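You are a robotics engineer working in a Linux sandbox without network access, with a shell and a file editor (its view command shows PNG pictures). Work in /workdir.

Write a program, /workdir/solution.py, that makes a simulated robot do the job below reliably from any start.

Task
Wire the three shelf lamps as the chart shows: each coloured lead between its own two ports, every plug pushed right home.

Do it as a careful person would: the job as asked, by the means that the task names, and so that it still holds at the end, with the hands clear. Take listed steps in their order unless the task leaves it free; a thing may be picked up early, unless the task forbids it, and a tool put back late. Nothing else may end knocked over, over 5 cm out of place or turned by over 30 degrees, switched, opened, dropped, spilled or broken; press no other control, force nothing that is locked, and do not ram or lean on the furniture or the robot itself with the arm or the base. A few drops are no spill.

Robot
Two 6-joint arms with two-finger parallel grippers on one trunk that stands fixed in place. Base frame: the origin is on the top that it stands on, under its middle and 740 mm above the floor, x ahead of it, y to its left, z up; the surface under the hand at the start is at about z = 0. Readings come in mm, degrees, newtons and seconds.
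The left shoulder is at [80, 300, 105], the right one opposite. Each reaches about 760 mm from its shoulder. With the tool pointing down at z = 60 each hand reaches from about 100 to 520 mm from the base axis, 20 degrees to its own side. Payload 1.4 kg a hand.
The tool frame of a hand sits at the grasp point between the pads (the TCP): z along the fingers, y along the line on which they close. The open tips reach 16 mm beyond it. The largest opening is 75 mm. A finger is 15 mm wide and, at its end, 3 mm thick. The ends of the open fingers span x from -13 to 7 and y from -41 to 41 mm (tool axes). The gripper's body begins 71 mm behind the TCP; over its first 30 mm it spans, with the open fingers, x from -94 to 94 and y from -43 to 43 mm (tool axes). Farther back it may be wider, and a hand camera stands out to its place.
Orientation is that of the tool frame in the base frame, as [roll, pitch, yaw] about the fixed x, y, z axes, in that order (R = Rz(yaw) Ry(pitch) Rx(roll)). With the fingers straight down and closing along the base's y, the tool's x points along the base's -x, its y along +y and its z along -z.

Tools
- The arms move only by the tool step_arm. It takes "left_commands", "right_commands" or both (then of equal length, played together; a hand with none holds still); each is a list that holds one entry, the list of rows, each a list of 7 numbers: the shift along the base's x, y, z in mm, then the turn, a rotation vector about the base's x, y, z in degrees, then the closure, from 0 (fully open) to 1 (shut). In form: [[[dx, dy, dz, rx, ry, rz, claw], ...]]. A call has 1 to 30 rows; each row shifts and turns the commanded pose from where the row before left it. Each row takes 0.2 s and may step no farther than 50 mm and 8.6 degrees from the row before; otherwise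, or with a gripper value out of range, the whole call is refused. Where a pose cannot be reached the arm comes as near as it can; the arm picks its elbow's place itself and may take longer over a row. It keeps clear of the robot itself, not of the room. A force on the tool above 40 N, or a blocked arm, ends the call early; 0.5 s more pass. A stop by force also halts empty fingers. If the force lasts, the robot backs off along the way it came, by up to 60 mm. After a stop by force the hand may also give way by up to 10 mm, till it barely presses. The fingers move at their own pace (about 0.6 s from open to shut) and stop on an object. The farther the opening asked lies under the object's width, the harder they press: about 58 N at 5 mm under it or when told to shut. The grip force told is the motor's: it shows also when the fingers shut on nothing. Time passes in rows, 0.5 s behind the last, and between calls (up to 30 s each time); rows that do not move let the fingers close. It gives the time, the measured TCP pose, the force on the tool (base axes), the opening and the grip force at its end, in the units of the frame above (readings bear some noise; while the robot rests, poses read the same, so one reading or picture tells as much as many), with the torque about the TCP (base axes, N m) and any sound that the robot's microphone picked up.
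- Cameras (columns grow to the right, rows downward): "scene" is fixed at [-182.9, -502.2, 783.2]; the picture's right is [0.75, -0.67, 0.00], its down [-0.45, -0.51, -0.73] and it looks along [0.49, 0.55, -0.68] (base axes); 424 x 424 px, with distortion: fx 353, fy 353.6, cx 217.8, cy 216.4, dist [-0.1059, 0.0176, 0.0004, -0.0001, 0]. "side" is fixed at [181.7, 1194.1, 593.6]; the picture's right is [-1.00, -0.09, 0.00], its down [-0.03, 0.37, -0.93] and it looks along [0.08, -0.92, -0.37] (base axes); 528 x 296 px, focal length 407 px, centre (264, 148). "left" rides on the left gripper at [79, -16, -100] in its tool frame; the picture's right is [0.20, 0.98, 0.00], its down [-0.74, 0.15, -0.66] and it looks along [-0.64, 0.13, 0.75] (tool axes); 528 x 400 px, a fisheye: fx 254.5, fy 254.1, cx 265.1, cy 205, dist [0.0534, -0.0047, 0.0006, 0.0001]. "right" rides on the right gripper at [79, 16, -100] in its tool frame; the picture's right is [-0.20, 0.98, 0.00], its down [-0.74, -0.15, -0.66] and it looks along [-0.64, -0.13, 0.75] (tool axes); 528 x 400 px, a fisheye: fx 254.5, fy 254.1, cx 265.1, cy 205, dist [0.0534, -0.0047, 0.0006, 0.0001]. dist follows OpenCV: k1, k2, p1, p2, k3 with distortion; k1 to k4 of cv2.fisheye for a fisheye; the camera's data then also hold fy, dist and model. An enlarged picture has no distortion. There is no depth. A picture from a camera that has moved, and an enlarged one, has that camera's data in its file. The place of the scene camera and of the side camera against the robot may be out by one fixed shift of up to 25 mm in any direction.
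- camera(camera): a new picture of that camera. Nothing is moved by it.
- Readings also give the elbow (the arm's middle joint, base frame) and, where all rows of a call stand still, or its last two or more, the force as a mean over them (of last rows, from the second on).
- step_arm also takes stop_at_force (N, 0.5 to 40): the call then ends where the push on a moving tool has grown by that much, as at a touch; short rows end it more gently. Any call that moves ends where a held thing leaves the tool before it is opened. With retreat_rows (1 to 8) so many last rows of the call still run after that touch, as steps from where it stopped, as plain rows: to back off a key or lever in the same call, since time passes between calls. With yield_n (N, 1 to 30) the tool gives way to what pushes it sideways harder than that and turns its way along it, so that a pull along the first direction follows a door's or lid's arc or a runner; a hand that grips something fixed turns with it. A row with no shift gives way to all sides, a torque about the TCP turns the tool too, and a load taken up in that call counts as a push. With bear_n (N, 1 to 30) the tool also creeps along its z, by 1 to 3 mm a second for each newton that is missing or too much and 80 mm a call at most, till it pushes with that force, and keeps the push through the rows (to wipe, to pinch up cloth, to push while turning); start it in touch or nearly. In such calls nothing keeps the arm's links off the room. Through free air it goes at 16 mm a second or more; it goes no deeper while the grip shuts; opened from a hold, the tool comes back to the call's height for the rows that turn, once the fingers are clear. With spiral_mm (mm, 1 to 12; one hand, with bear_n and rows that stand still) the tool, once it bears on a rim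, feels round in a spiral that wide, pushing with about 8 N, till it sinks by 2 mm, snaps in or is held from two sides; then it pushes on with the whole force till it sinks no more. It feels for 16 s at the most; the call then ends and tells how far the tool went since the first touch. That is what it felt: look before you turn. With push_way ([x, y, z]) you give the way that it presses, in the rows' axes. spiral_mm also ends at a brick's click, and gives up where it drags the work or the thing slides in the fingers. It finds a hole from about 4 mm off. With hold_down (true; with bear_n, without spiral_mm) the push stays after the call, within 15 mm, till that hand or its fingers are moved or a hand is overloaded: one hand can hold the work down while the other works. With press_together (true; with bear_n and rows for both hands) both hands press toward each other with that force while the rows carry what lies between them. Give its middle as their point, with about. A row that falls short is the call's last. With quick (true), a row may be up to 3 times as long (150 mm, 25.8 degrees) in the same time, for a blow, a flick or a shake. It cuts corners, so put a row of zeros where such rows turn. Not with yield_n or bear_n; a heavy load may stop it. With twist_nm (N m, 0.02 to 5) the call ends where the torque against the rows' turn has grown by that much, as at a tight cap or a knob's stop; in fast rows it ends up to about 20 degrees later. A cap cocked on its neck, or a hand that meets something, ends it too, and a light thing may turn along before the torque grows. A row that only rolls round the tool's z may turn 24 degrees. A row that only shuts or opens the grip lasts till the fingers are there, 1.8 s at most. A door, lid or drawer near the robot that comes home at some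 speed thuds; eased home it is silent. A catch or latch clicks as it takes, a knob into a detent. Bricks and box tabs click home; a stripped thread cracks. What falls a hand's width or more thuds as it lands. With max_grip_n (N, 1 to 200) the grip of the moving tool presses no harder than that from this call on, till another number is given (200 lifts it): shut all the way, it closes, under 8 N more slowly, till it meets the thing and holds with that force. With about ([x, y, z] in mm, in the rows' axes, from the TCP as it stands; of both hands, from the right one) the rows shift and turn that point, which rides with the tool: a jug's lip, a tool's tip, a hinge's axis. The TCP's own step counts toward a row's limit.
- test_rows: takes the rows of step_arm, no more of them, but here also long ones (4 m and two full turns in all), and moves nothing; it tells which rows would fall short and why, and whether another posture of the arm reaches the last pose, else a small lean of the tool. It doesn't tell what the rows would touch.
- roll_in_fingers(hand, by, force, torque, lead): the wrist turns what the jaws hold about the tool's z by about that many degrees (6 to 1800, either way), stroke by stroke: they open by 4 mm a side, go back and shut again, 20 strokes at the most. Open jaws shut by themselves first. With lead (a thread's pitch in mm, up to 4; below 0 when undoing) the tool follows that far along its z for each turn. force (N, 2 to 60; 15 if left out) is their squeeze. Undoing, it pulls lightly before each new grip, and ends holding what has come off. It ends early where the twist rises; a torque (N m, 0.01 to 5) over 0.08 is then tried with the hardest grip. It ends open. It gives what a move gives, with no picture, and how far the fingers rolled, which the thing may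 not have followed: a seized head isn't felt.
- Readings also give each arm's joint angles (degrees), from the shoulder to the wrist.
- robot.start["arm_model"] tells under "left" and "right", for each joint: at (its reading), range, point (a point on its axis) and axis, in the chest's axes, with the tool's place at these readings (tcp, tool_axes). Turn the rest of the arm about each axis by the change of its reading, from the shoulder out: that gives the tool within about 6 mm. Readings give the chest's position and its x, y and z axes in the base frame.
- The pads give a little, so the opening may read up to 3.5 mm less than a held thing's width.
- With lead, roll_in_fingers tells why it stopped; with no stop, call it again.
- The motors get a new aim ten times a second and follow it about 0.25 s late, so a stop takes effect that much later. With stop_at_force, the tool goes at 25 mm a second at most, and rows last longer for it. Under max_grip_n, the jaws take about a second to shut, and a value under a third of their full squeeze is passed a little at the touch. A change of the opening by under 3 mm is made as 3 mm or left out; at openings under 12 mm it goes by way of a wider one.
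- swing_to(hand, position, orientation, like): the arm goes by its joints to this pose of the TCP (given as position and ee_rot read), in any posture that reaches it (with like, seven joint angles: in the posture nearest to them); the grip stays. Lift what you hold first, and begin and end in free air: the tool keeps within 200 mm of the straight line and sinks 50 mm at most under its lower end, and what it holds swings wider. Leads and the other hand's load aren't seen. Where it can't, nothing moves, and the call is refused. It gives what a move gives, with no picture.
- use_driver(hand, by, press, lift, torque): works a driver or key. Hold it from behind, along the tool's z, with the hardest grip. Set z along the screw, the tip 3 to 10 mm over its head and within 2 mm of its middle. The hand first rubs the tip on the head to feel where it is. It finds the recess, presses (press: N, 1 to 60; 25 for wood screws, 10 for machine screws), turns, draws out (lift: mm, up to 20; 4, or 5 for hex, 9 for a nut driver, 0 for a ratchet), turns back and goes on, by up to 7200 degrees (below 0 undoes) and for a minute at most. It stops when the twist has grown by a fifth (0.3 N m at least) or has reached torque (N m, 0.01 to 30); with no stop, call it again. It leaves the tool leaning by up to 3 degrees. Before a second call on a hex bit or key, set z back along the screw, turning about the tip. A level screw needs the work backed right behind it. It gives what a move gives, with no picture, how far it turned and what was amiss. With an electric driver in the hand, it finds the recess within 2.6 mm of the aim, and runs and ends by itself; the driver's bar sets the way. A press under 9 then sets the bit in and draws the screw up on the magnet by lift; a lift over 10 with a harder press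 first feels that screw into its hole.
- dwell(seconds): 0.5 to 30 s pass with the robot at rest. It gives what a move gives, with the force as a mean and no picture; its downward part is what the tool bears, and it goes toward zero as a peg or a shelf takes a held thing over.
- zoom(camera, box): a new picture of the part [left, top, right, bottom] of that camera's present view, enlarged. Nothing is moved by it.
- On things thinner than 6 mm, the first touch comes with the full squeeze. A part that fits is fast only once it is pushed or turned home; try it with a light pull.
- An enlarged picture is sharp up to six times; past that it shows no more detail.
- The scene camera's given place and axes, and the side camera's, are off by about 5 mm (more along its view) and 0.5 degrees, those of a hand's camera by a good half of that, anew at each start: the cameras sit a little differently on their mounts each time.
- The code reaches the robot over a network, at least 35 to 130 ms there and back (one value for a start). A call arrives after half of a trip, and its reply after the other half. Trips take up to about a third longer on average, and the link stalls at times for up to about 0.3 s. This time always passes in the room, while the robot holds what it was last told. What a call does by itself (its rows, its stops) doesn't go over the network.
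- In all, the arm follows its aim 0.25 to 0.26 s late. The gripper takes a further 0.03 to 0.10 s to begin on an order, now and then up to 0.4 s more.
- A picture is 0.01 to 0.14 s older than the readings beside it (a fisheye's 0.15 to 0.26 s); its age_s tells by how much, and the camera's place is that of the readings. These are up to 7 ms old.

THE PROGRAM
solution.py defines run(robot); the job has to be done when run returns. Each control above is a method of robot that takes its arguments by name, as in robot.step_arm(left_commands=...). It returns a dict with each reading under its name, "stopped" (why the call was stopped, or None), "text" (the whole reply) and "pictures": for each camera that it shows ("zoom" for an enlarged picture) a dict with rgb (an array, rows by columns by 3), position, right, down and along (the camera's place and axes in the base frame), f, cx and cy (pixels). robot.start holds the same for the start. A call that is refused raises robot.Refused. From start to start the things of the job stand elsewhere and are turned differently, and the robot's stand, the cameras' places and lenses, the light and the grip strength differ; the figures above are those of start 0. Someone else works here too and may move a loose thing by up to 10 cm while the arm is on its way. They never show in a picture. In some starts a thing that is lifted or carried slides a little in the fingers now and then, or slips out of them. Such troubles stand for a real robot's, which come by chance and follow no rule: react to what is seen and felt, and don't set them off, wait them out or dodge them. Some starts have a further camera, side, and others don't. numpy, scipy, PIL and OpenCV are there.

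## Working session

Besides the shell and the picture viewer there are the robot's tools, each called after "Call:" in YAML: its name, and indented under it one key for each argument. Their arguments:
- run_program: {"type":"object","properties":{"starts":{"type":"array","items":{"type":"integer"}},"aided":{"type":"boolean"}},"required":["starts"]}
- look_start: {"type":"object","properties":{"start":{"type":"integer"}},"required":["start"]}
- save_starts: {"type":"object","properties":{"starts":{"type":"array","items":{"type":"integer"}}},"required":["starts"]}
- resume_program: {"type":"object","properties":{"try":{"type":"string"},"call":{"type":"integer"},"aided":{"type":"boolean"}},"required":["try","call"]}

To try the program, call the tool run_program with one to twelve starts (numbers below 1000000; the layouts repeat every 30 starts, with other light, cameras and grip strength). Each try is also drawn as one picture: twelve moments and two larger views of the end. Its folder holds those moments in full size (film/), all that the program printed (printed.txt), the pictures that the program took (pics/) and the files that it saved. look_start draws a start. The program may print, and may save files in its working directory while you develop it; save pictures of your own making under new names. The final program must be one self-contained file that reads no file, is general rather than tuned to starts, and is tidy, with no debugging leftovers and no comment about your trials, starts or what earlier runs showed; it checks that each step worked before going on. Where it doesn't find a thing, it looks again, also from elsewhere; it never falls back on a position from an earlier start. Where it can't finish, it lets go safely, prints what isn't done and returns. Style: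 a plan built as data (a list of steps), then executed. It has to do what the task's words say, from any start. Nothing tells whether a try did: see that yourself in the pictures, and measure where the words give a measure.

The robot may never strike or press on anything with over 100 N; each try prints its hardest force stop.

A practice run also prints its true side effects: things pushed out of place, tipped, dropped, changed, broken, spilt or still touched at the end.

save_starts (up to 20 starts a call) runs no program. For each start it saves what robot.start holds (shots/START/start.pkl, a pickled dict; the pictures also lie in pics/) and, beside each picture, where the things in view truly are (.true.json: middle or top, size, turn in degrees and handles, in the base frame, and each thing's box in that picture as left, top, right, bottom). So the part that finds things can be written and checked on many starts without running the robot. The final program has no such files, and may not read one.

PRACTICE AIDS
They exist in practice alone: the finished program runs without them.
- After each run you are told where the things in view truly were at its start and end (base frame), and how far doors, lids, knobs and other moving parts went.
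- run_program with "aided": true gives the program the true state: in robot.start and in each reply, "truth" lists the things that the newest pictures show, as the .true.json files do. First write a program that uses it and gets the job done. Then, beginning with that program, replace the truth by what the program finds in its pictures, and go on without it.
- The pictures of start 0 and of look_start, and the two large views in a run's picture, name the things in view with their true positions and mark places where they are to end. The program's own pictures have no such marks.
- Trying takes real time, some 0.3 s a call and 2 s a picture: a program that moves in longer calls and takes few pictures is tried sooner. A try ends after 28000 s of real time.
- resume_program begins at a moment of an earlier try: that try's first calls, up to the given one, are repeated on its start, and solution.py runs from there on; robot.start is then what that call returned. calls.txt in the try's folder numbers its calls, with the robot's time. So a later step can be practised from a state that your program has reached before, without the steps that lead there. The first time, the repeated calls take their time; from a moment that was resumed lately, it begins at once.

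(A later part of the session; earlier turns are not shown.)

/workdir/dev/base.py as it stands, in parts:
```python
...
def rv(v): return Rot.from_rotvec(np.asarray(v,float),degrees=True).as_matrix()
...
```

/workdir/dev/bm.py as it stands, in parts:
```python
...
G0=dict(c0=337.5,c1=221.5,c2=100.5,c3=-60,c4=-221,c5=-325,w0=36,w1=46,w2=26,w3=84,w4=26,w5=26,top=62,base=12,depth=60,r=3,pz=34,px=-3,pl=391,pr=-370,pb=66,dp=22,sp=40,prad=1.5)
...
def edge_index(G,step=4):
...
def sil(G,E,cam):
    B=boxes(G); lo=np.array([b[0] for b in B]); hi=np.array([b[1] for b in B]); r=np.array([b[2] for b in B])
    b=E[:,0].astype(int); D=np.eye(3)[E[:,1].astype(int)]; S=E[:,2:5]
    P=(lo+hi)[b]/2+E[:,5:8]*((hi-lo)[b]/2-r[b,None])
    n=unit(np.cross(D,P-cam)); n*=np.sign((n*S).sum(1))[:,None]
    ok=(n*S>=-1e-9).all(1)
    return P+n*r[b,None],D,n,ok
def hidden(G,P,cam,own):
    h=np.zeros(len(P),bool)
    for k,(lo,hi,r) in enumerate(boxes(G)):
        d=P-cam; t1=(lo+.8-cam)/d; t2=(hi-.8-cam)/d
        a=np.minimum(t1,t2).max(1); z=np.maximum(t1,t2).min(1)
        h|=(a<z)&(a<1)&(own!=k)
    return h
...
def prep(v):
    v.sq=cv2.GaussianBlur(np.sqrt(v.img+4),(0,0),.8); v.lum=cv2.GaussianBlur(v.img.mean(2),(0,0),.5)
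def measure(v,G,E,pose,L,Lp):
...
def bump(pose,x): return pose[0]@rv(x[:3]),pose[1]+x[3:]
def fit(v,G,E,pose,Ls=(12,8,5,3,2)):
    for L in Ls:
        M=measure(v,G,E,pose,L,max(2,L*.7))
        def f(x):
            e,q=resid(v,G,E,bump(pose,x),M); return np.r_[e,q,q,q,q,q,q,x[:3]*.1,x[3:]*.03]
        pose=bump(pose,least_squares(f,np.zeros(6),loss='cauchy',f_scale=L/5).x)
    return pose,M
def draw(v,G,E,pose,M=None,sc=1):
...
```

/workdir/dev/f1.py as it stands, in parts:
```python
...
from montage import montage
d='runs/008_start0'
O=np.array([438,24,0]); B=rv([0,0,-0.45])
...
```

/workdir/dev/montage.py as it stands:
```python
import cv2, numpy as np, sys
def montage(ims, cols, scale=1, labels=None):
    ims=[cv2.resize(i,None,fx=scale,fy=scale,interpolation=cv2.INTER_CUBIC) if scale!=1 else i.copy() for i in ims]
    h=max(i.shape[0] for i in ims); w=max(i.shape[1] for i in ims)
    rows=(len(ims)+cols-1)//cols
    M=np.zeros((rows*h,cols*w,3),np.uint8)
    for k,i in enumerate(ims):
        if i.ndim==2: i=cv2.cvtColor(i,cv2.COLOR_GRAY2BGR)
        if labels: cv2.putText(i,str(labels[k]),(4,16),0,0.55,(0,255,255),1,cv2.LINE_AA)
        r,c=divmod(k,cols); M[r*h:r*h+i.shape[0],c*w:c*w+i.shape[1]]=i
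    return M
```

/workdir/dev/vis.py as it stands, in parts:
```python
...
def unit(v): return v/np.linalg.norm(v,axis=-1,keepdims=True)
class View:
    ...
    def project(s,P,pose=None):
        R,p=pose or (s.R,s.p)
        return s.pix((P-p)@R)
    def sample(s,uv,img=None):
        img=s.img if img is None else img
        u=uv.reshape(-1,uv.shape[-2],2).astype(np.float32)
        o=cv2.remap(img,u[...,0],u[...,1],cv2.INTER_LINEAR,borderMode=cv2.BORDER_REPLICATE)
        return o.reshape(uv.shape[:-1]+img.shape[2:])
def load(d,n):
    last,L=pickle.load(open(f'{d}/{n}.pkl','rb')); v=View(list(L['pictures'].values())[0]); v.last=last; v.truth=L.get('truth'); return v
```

Call:
run_program:
  starts: [0,3]

```text
start 0: the program ran to its end; ended at 28 s after 32 calls; force stops 1, the hardest at 40 N; side effects: none; picture: runs/009_start0/film.png
truly, at the start (base frame, mm): red lead middle [256.0, 151.0, 3.0]; red barrel plug middle [349.0, 230.0, 7.0], turned -71.0 degrees; red barrel plug middle [378.0, 145.0, 7.0], turned -71.0 degrees; blue lead middle [191.0, 348.0, 3.0]; blue barrel plug middle [313.0, 355.0, 7.0], turned -109.0 degrees; blue barrel plug middle [284.0, 269.0, 7.0], turned -109.0 degrees; yellow lead middle [240.0, -303.0, 3.0]; yellow barrel plug middle [362.0, -291.0, 7.0], turned -106.0 degrees; yellow barrel plug middle [337.0, -378.0, 7.0], turned -106.0 degrees; black lead middle [187.0, 9.0, 4.0]; black barrel plug middle [309.0, -5.0, 7.0], turned -116.0 degrees; black barrel plug middle [267.0, -83.0, 7.0], turned -118.0 degrees; orange lead middle [273.0, -13.0, 3.0]; orange barrel plug middle [389.0, 28.0, 7.0], turned -93.0 degrees; orange barrel plug middle [385.0, -62.0, 7.0], turned -93.0 degrees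; wiring chart middle [633.0, -34.0, 178.0], turned -92.0 degrees
truly, at the end (base frame, mm): red lead middle [256.0, 151.0, 3.0]; red barrel plug middle [349.0, 230.0, 7.0], turned -71.0 degrees; red barrel plug middle [378.0, 145.0, 7.0], turned -71.0 degrees; blue lead middle [191.0, 348.0, 3.0]; blue barrel plug middle [313.0, 355.0, 7.0], turned -109.0 degrees; blue barrel plug middle [284.0, 269.0, 7.0], turned -109.0 degrees; yellow lead middle [240.0, -303.0, 3.0]; yellow barrel plug middle [362.0, -291.0, 7.0], turned -106.0 degrees; yellow barrel plug middle [337.0, -378.0, 7.0], turned -106.0 degrees; black lead middle [187.0, 9.0, 4.0]; black barrel plug middle [309.0, -5.0, 7.0], turned -116.0 degrees; black barrel plug middle [267.0, -83.0, 7.0], turned -118.0 degrees; orange lead middle [273.0, -13.0, 3.0]; orange barrel plug middle [389.0, 28.0, 7.0], turned -93.0 degrees; orange barrel plug middle [385.0, -62.0, 7.0], turned -93.0 degrees
go l 1.6 c [330. 300. 130.] p [330.6, 296.2, 128.2] r [-179.2, -1.2, -179.4] F [5.6, -1.8, 1.7] gap 75.0 
go l 4.6 c [200. 560. 110.] p [206.2, 548.9, 108.3] r [-179.6, -12.8, -114.2] F [-3.4, -6.7, -2.2] gap 75.0 ['left hand out of reach, approached as far as the arm can: row 12 (row 12: joint 4 at its end (1 is at the shoulder); short by 13.0 mm and 3.0 degrees)']
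go l 6.5 c [200. 560. 110.] p [206.2, 548.6, 109.0] r [-179.6, -12.9, -114.1] F [-2.4, -6.5, -2.4] gap 75.0 
go l 8.9 c [200. 560. 110.] p [206.2, 548.8, 109.1] r [-179.6, -12.9, -114.1] F [-2.6, -4.8, -0.9] gap 29.8 
go l 11.2 c [200. 560. 110.] p [206.5, 548.8, 109.1] r [-179.6, -12.9, -114.1] F [-2.2, -5.4, -1.2] gap 11.7 
go l 13.6 c [200. 560. 110.] p [206.3, 549.0, 109.1] r [-179.6, -12.8, -114.1] F [-2.4, -5.5, -2.0] gap 0.0 
go r 15.6 c [ 330. -300.  130.] p [328.0, -296.3, 130.1] r [179.0, -1.4, 179.7] F [5.0, 1.0, 3.4] gap 75.0 
go r 18.8 c [ 200. -560.  110.] p [211.3, -538.5, 112.1] r [179.8, -12.4, 117.9] F [-0.8, -0.1, -0.7] gap 75.0 ['right hand out of reach, approached as far as the arm can: row 12 (row 12: joint 4 at its end (1 is at the shoulder); short by 13.0 mm and 3.0 degrees)', 'the right forearm leant on something, up to 11 N', 'stops so far: 1, the hardest at 40 N', 'stopped in row 13 (right hand): the force on the tool passed its limit at 40 N (the readings are from after the stop); the commanded pose is now the measured one']
go r 20.6 c [ 200. -560.  110.] p [211.4, -538.5, 112.1] r [179.8, -12.4, 117.9] F [0.3, 0.0, 0.9] gap 75.0 ['stops so far: 1, the hardest at 40 N']
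go r 22.9 c [ 200. -560.  110.] p [211.5, -538.4, 112.1] r [179.8, -12.4, 118.0] F [0.7, -1.7, 0.4] gap 30.4 ['stops so far: 1, the hardest at 40 N']
go r 25.2 c [ 200. -560.  110.] p [211.2, -538.5, 112.1] r [179.8, -12.4, 118.0] F [0.7, -1.5, -0.2] gap 12.6 ['stops so far: 1, the hardest at 40 N']
go r 27.6 c [ 200. -560.  110.] p [211.3, -538.4, 112.0] r [179.8, -12.4, 118.0] F [1.3, -2.2, 1.2] gap 0.0 ['stops so far: 1, the hardest at 40 N']

start 3: the program ran to its end; ended at 27 s after 32 calls; force stops 0; side effects: none; picture: runs/009_start3/film.png
truly, at the start (base frame, mm): red lead middle [182.0, 2.0, 3.0]; red barrel plug middle [244.0, 108.0, 7.0], turned -52.0 degrees; red barrel plug middle [299.0, 37.0, 7.0], turned -52.0 degrees; blue lead middle [194.0, 309.0, 3.0]; blue barrel plug middle [284.0, 392.0, 7.0], turned -69.0 degrees; blue barrel plug middle [316.0, 308.0, 7.0], turned -69.0 degrees; yellow lead middle [215.0, -366.0, 3.0]; yellow barrel plug middle [309.0, -287.0, 7.0], turned -72.0 degrees; yellow barrel plug middle [337.0, -373.0, 7.0], turned -72.0 degrees; black lead middle [238.0, -217.0, 3.0]; black barrel plug middle [333.0, -140.0, 7.0], turned -72.0 degrees; black barrel plug middle [360.0, -226.0, 7.0], turned -72.0 degrees; orange lead middle [267.0, -31.0, 6.0]; orange barrel plug middle [374.0, 30.0, 7.0], turned -85.0 degrees; orange barrel plug middle [382.0, -59.0, 7.0], turned -85.0 degrees; wiring chart middle [638.0, 67.0, 178.0], turned -86.0 degrees
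truly, at the end (base frame, mm): red lead middle [182.0, 2.0, 3.0]; red barrel plug middle [244.0, 108.0, 7.0], turned -52.0 degrees; red barrel plug middle [299.0, 37.0, 7.0], turned -52.0 degrees; blue lead middle [194.0, 309.0, 3.0]; blue barrel plug middle [284.0, 392.0, 7.0], turned -69.0 degrees; blue barrel plug middle [316.0, 308.0, 7.0], turned -69.0 degrees; yellow lead middle [215.0, -366.0, 3.0]; yellow barrel plug middle [309.0, -287.0, 7.0], turned -72.0 degrees; yellow barrel plug middle [337.0, -373.0, 7.0], turned -72.0 degrees; black lead middle [238.0, -217.0, 3.0]; black barrel plug middle [333.0, -140.0, 7.0], turned -72.0 degrees; black barrel plug middle [360.0, -226.0, 7.0], turned -72.0 degrees; orange lead middle [267.0, -31.0, 6.0]; orange barrel plug middle [374.0, 30.0, 7.0], turned -85.0 degrees; orange barrel plug middle [382.0, -59.0, 7.0], turned -85.0 degrees
go l 1.6 c [330. 300. 130.] p [334.5, 294.3, 128.0] r [-179.1, -1.0, 180.0] F [6.0, -0.8, 2.0] gap 75.0 
go l 4.6 c [200. 560. 110.] p [205.2, 549.8, 108.5] r [-179.7, -12.3, -114.2] F [-3.9, -7.1, -2.8] gap 75.0 ['left hand out of reach, approached as far as the arm can: row 12 (row 12: joint 4 at its end (1 is at the shoulder); short by 13.0 mm and 3.0 degrees)']
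go l 6.4 c [200. 560. 110.] p [205.1, 549.2, 109.3] r [-179.7, -12.6, -114.1] F [-2.5, -6.9, -3.8] gap 75.0 
go l 8.9 c [200. 560. 110.] p [205.2, 549.4, 109.4] r [-179.7, -12.5, -114.0] F [-2.7, -5.5, -1.8] gap 30.7 
go l 11.1 c [200. 560. 110.] p [205.2, 549.5, 109.4] r [-179.7, -12.5, -113.9] F [-3.1, -6.0, -2.9] gap 11.5 
go l 13.5 c [200. 560. 110.] p [205.3, 549.7, 109.5] r [-179.7, -12.5, -113.9] F [-2.7, -6.9, -2.4] gap 0.0 
go r 15.4 c [ 330. -300.  130.] p [331.1, -295.5, 129.1] r [179.2, -1.3, 179.6] F [5.7, 1.0, 2.4] gap 75.0 
go r 18.4 c [ 200. -560.  110.] p [209.4, -531.4, 119.2] r [179.8, -15.1, 116.6] F [-0.7, 11.8, -2.4] gap 75.0 ['right hand out of reach, approached as far as the arm can: row 12 (row 12: joint 4 at its end (1 is at the shoulder); short by 13.0 mm and 3.0 degrees)', 'the right forearm leant on something, up to 14 N']
go r 20.3 c [ 200. -560.  110.] p [209.3, -531.0, 119.6] r [179.9, -15.2, 116.5] F [-0.8, 11.6, -1.4] gap 75.0 ['the right forearm leant on something, up to 12 N']
go r 22.5 c [ 200. -560.  110.] p [209.4, -530.9, 119.7] r [179.9, -15.3, 116.3] F [-0.5, 10.2, -2.3] gap 29.4 ['the right forearm leant on something, up to 12 N']
go r 24.8 c [ 200. -560.  110.] p [209.1, -531.1, 120.0] r [180.0, -15.3, 116.1] F [-0.4, 10.4, -2.1] gap 11.5 ['the right forearm leant on something, up to 11 N']
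go r 26.9 c [ 200. -560.  110.] p [209.2, -531.0, 120.1] r [179.9, -15.3, 116.1] F [0.5, 10.5, -0.5] gap 0.0 ['the right forearm leant on something, up to 13 N']
```

```bash
cd /workdir; ls -d runs/* | tail -2; cat > dev/f2.py <<'E'
import sys; sys.path.insert(0,'dev')
from vis import *
from montage import montage
d=sys.argv[1]; names=sys.argv[2].split(',')
ims=[]
for n in names:
    v=load(d,n); print(n,v.last.get('left_finger_gap'),v.last.get('right_finger_gap'),v.f,v.c)
    ims.append((255*(v.img/255)**.55).astype(np.uint8)[...,::-1].copy())
cv2.imwrite('dev/v.png',montage(ims,int(sys.argv[3]),float(sys.argv[4]),names))
E
python3 dev/f2.py runs/009_start0 left0a,left2a,left3a,left0b,left1b,left2b,left3b,left2c,left3c 3 1
```

```text
runs/009_start0
runs/009_start3
left0a 75.0 75.0 [254.5 254.1] [265.1 205. ]
left2a 11.7 75.0 [254.5 254.1] [265.1 205. ]
left3a 0.0 75.0 [254.5 254.1] [265.1 205. ]
left0b 75.0 75.0 [690.5 690.5] [267.3 248.1]
left1b 29.8 75.0 [690.5 690.5] [267.3 248.1]
left2b 11.7 75.0 [690.5 690.5] [267.3 248.1]
left3b 0.0 75.0 [690.5 690.5] [267.3 248.1]
left2c 11.7 75.0 [1871. 1871.] [272.  490.4]
left3c 0.0 75.0 [1871. 1871.] [272.  490.4]
```

View /workdir/dev/v.png

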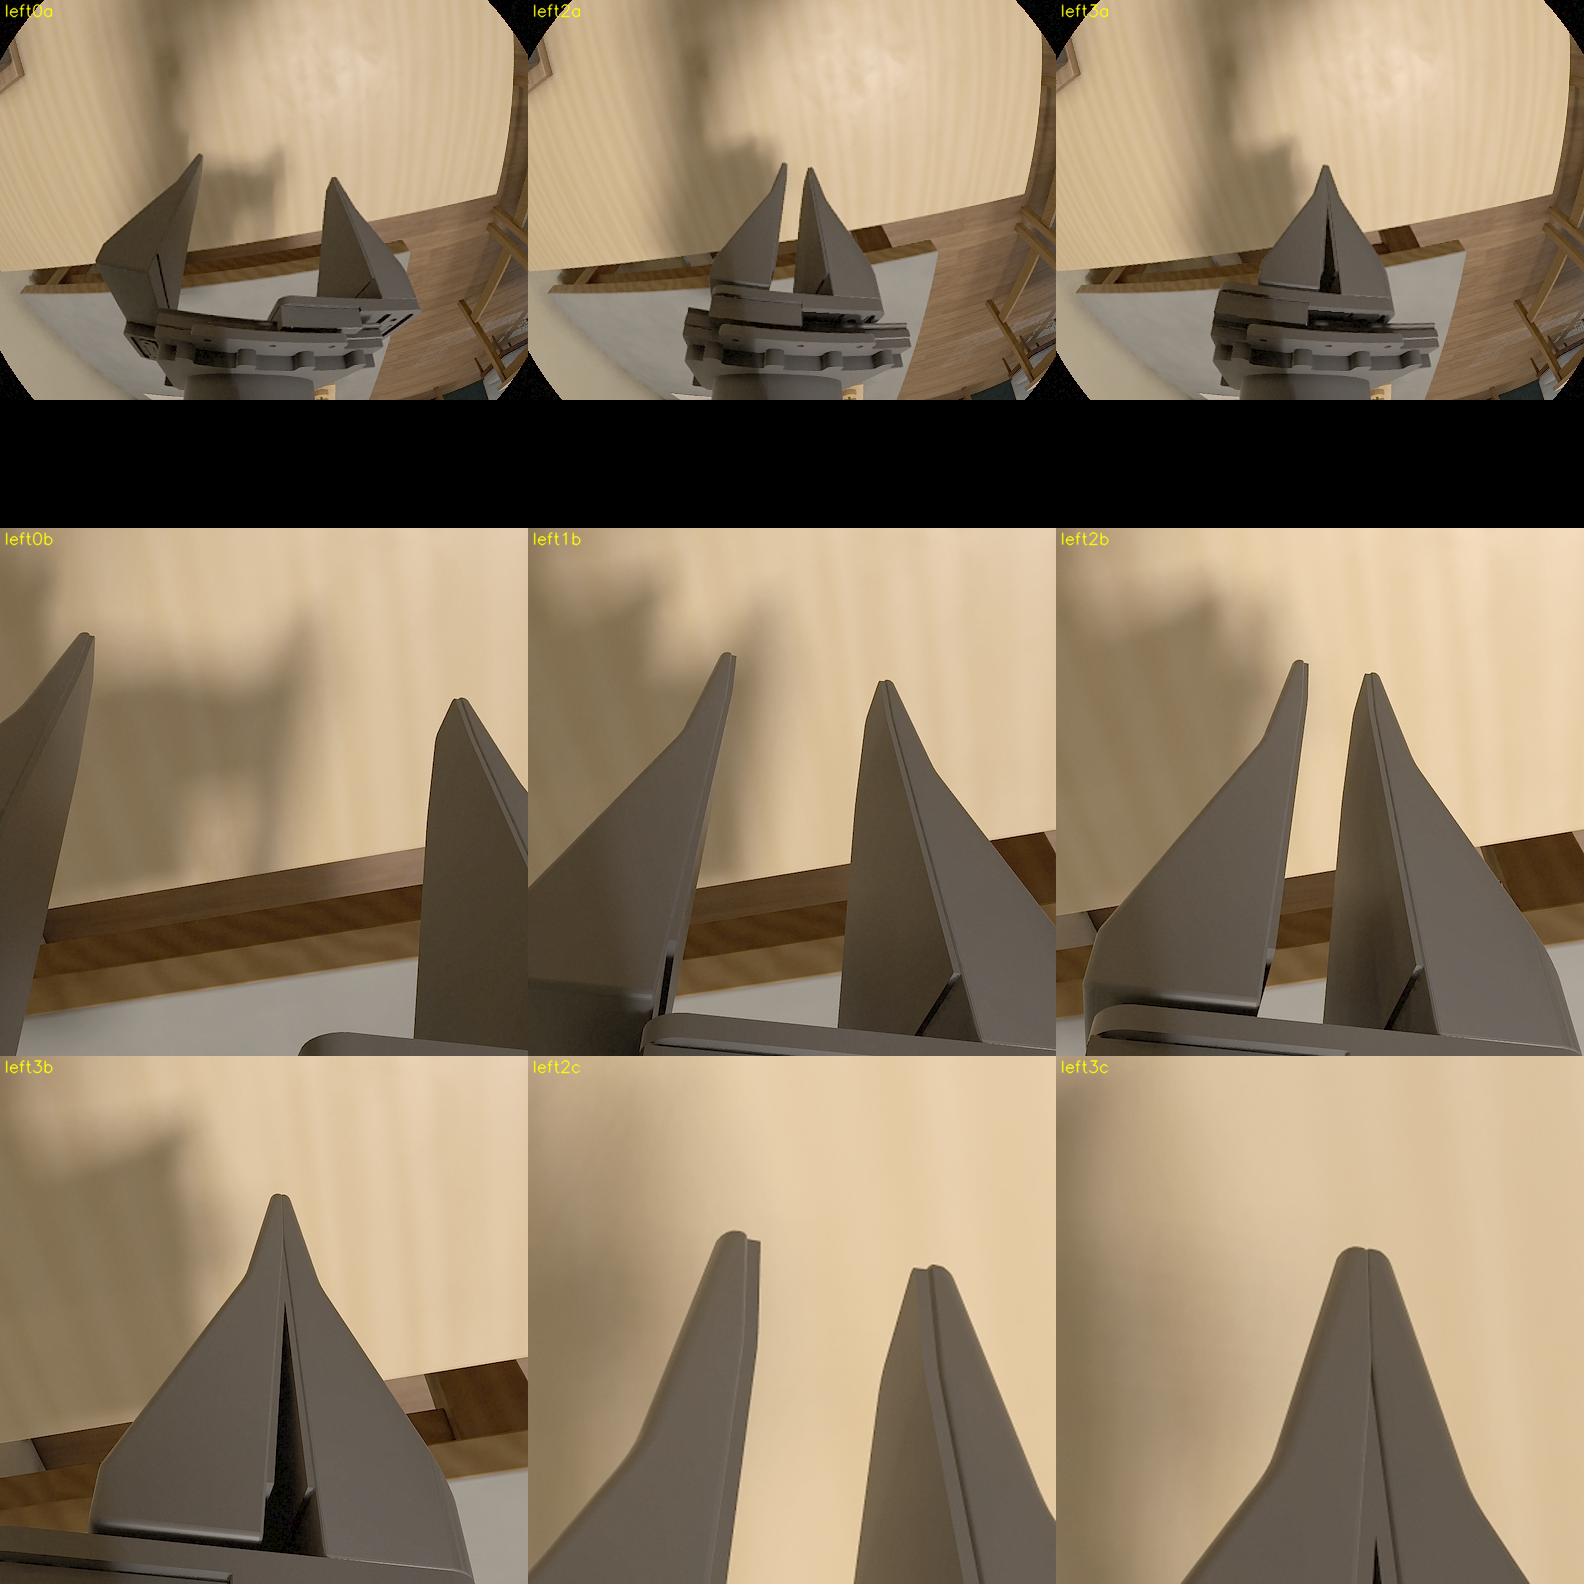

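```bash
cd /workdir; cat > dev/f3.py <<'E'
import sys; sys.path.insert(0,'dev')
from vis import *
from base import rpy
from scipy.optimize import least_squares
np.set_printoptions(precision=1,suppress=True)
d='runs/009_start0'
def mount(h):
    s=1 if h=='left' else -1
    a=unit(np.array([-.643,.1335*s,.754])); r=unit(np.array([.2032*s,.979,0])); r=unit(r-a*(a@r))
    return np.column_stack([r,np.cross(a,r),a]),np.array([78.8,-16.4*s,-100.2])
V={n:load(d,n) for n in 'left0a left1a left2a left0b left1b left2b'.split()}
gap={'0':75,'1':30,'2':12}
def tri(name,s,*o):
    f=lambda x:np.concatenate([V[n].project(x+[0,s*gap[n[4]]/2,0],mount('left'))-[u,v] for n,u,v in o])
    r=least_squares(f,[0,0,0.]); print(name,r.x*[1,s,1],r.fun)
tri('tip-',-1,('left0b',85,104),('left1b',199,125),('left2b',243,132))
tri('tip+',1,('left0b',463,170),('left1b',360,152),('left2b',317,145))
tri('pad-',-1,('left0b',94,108),('left1b',208,128),('left2b',252,136))
tri('pad+',1,('left0b',454,171),('left1b',351,154),('left2b',309,146))
tri('padfront+',1,('left0b',436,210),('left1b',337,194),('left2b',297,188))
tri('knee-',-1,('left0b',22,177),('left1b',155,207),('left2b',205,213))
tri('knee+',1,('left1b',407,241),('left2b',357,234))
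tri('sh-',-1,('left0a',103,243),('left2a',190,255))
tri('sh2-',-1,('left0a',96,263),('left2a',183,272))
tri('sh+',1,('left0a',403,262),('left2a',341,258))
tri('base+',1,('left0a',418,298),('left2a',351,297))
tri('notch+',1,('left1b',431,444),('left2b',364,437))
tri('in+',1,('left0a',316,296),('left2a',270,292))
tri('in-',-1,('left0a',178,308),('left2a',243,290))
E
python3 dev/f3.py; python3 -c "
import sys; sys.path.insert(0,'dev')
from vis import *
import json
for k in range(30):
    d=pickle.load(open(f'shots/{k}/start.pkl','rb')); v=View(d['pictures']['scene'])
    if k in (1,2,10,11,12,14,15,21,8):
        X,Y=np.meshgrid(np.arange(-300,950,3.),np.arange(1000,-950,-3.))
        P=np.stack([X,Y,0*X],-1); uv=v.project(P); im=v.sample(uv).astype(np.uint8); im[(uv<0).any(-1)|(uv>423).any(-1)|(((P-v.p)@v.R)[...,2]<300)]=0
        for y in range(-900,1000,100): cv2.line(im,(0,int((1000-y)/3)),(416,int((1000-y)/3)),(0,255,255) if y%500==0 else (0,90,90),1)
        for x in range(-200,950,100): cv2.line(im,(int((x+300)/3),0),(int((x+300)/3),649),(0,255,255) if x%500==0 else (0,90,90),1)
        globals().setdefault('ims',[]).append(im[250:,:,::-1].copy())
from montage import montage
cv2.imwrite('dev/v.png',montage(ims[:8],4,1,[1,2,8,10,11,12,14,15]))
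"
```

```text
tip- [ 5.3  0.  20.4] [ 0.   0.2 -0.1 -0.5  0.1  0.4]
tip+ [ 6.   3.2 19.5] [-0.   0.5 -0.2  0.1  0.3 -0.5]
pad- [ 5.2 -1.8 19.7] [ 0.  -0.1 -0.1  0.1  0.1 -0. ]
pad+ [ 4.9  1.8 20.2] [-0.2  0.7  0.2 -0.6 -0.1 -0.1]
padfront+ [-5.6  1.7 20.1] [-0.2  0.7  0.4  0.1 -0.1 -0.8]
knee- [ 3.4  5.6 -4.8] [-0.5  4.8 -0.4 -3.6  1.  -1.3]
knee+ [ 7.4  8.3 -9.1] [-0.1  0.5  0.1 -0.5]
sh- [  8.3  21.2 -50.1] [ 0.4 -2.  -0.3  1.9]
sh2- [  3.9  22.8 -55.2] [ 0.9 -3.9 -0.6  3.8]
sh+ [  7.   23.5 -40.7] [-0.1  0.8  0.1 -0.7]
base+ [  8.   23.  -59.3] [-0.  -0.1 -0.   0.1]
notch+ [  6.9   5.2 -49.6] [-0.1  0.6  0.1 -0.6]
in+ [-63.2  10.6 -18.4] [ 0.  -0.2 -0.   0.2]
in- [-40.7  -2.4 -39.8] [  2.2 -13.1  -1.5  13.3]
```

View /workdir/dev/v.png

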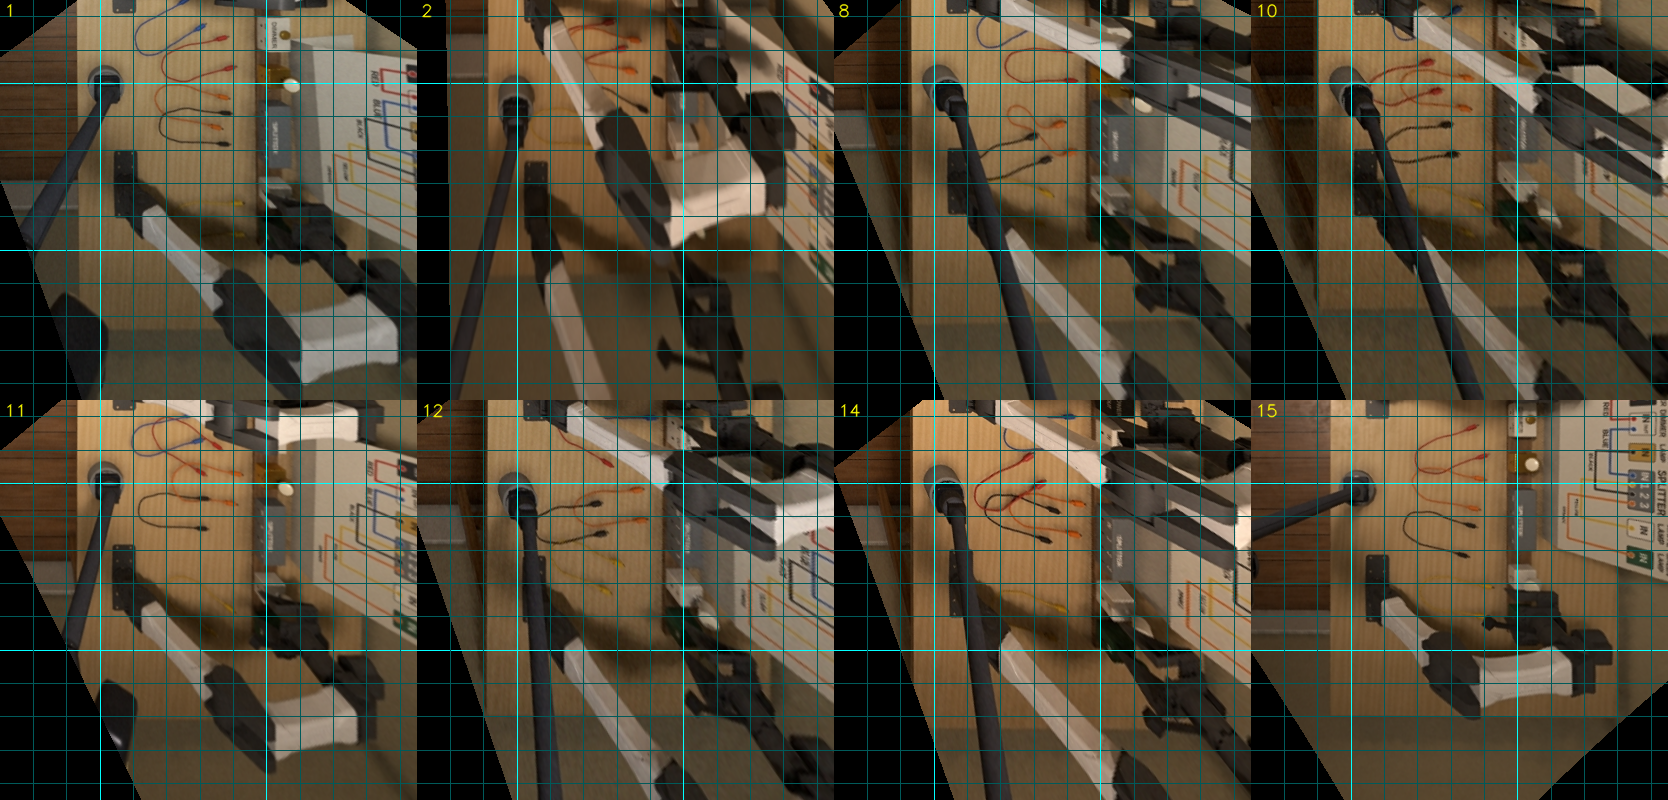

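```bash
cd /workdir; cat >> dev/bm.py <<'E'
def mount(h):
    s=1 if h=='left' else -1
    a=unit(np.array([-.643,.1335*s,.754])); r=unit(np.array([.2032*s,.979,0])); r=unit(r-a*(a@r))
    return np.column_stack([r,np.cross(a,r),a]),np.array([78.8,-16.4*s,-100.2])
FING=[[(6,0,18),(6,2.5,18),(-6,0,18),(7,6.5,-8),(7,1,-8),(-20,1,-6)],
      [(7,6.5,-8),(7,1,-8),(-20,1,-6),(8,23,-44),(8,23,-62),(7,3.5,-62),(-60,5,-45),(-30,20,-50)]]
BODY=[(12,-44,-58),(12,44,-58),(12,44,-75),(12,-44,-75),(40,-44,-100),(40,44,-100)]
def grip_mask(v,h,gap,grow=4,off=(0,0,0)):
    m=np.zeros(v.img.shape[:2],np.uint8); R,p=mount(h); po=(R,p+off)
    parts=[(np.array(F)+[0,gap/2,0])*[1,s,1] for F in FING for s in(-1,1)]+[np.array(BODY,float)]
    for P in parts:
        P=(P[:,None,None]+np.linspace(0,1,5)[:,None]*(P[None,:,None]-P[:,None,None])).reshape(-1,3)
        cv2.fillConvexPoly(m,cv2.convexHull(np.clip(v.project(P,po),-3000,3000).astype(np.int32)),1)
    k=int(grow*v.f[0]/130)*2+1
    return cv2.dilate(m,cv2.getStructuringElement(cv2.MORPH_ELLIPSE,(k,k))).astype(np.float32)
E
cat > dev/f4.py <<'E'
import sys; sys.path.insert(0,'dev')
from bm import *
from montage import montage
ims=[]
for d,n in [('runs/009_start0','left0a'),('runs/009_start0','left2a'),('runs/009_start0','left2b'),('runs/009_start0','right0a'),('runs/009_start0','right2a'),('runs/009_start0','right2b'),('runs/009_start3','left0a'),('runs/009_start3','left2b'),('runs/009_start3','right2b')]:
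    v=load(d,n); h=n[:-2]; m=grip_mask(v,h,v.last[h+'_finger_gap'],0)
    im=(255*(v.img/255)**.55).astype(np.uint8)[...,::-1].copy()
    cv2.drawContours(im,cv2.findContours(m.astype(np.uint8),cv2.RETR_LIST,cv2.CHAIN_APPROX_NONE)[0],-1,(0,255,0),1); ims.append(im[:450])
cv2.imwrite('dev/v.png',montage(ims,3,1))
E
python3 dev/f4.py
```

```text
(no output)
```

View /workdir/dev/v.png

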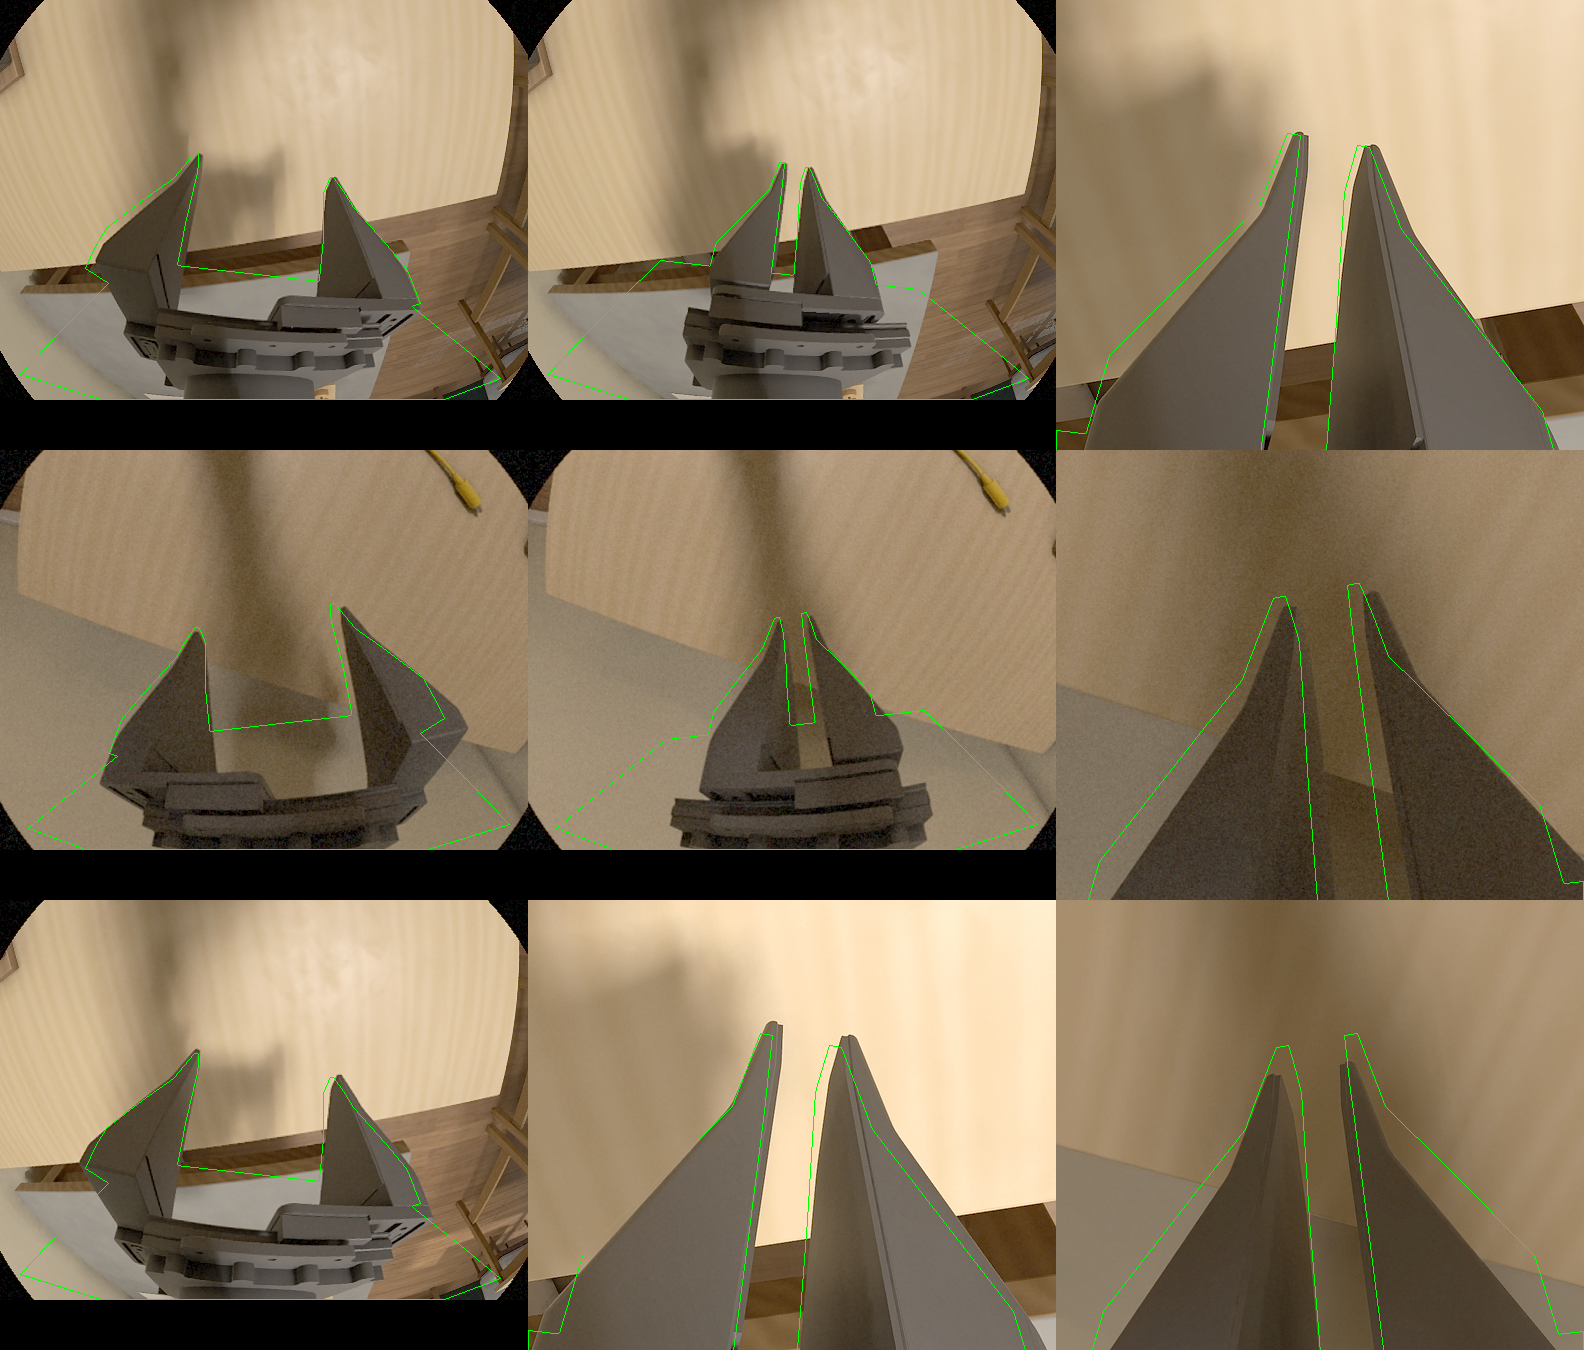

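```bash
cd /workdir; cat > dev/f5.py <<'E'
import sys; sys.path.insert(0,'dev')
from bm import *
from base import torv,rpy
from montage import montage
np.set_printoptions(precision=1,suppress=True,linewidth=200)
d='runs/008_start0'
O=np.array([438,24,0]); B=rv([0,0,-0.45])
G=dict(G0); G.update(c5=-334,pr=-388); E=edge_index(G)
names=[f'left{i}{k}' for i in range(5) for k in 'abc']+[f'right{i}{k}' for i in range(6) for k in 'abc']
V={};PO={}
def score(v,pose,P,D,gx,gy):
    uv=v.project(P,pose); t=unit(v.project(P+D*.1,pose)-uv)
    a=v.sample(uv[None],gx)[0]; b=v.sample(uv[None],gy)[0]
    return np.minimum(np.linalg.norm(a*t[:,1:]-b*t[:,:1],axis=1),4).mean()
rng=np.random.default_rng(0)
for n in names:
    v=V[n]=load(d,n); prep(v); h=n[:-2]; v.mask=grip_mask(v,h,v.last[h+'_finger_gap'],5)
    if v.model=='fisheye': v.mask[np.hypot(*np.meshgrid(np.arange(528)-265,np.arange(400)-205))>262]=1
    pose=(B.T@v.R,B.T@(v.p-O))
    if n[-1]=='b': PO[n]=PO[n[:-1]+'a']; PO[n]=fit(v,G,E,PO[n],(6,4,3))[0]; continue
    P,D,_,ok=sil(G,E,pose[1]); ok&=~hidden(G,P,pose[1],E[:,0]); uv=v.project(P,pose); ok&=(uv>15).all(1)&(uv<[512,385]).all(1)&(v.sample(uv[None],v.mask)[0]<.1)
    P,D=P[ok],D[ok]
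    for sg,sp,N in ((3,1,1500),(2,.3,600),(1.2,.12,400)):
        I=cv2.GaussianBlur(v.sq,(0,0),sg); gx=cv2.Sobel(I,-1,1,0)*sg/2*(1-v.mask[...,None]); gy=cv2.Sobel(I,-1,0,1)*sg/2*(1-v.mask[...,None])
        c=[pose]+[bump(pose,rng.normal(size=6)*[2,2,2,6,6,6]*sp) for i in range(N)]
        pose=max(c,key=lambda q:score(v,q,P,D,gx,gy))
    PO[n]=fit(v,G,E,pose,(6,4,3))[0]
pickle.dump(PO,open('dev/po.pkl','wb'))
sel=[n for n in names if n[-1]!='b'][::2]+['right0a']
cv2.imwrite('dev/v.png',montage([draw(V[n],G,E,PO[n],measure(V[n],G,E,PO[n],3,2))[100:330] for n in names if n[-1]!='b'],3,1))
E
time python3 dev/f5.py
```

```text
real	0m14.565s
user	0m14.132s
sys	0m0.530s
```

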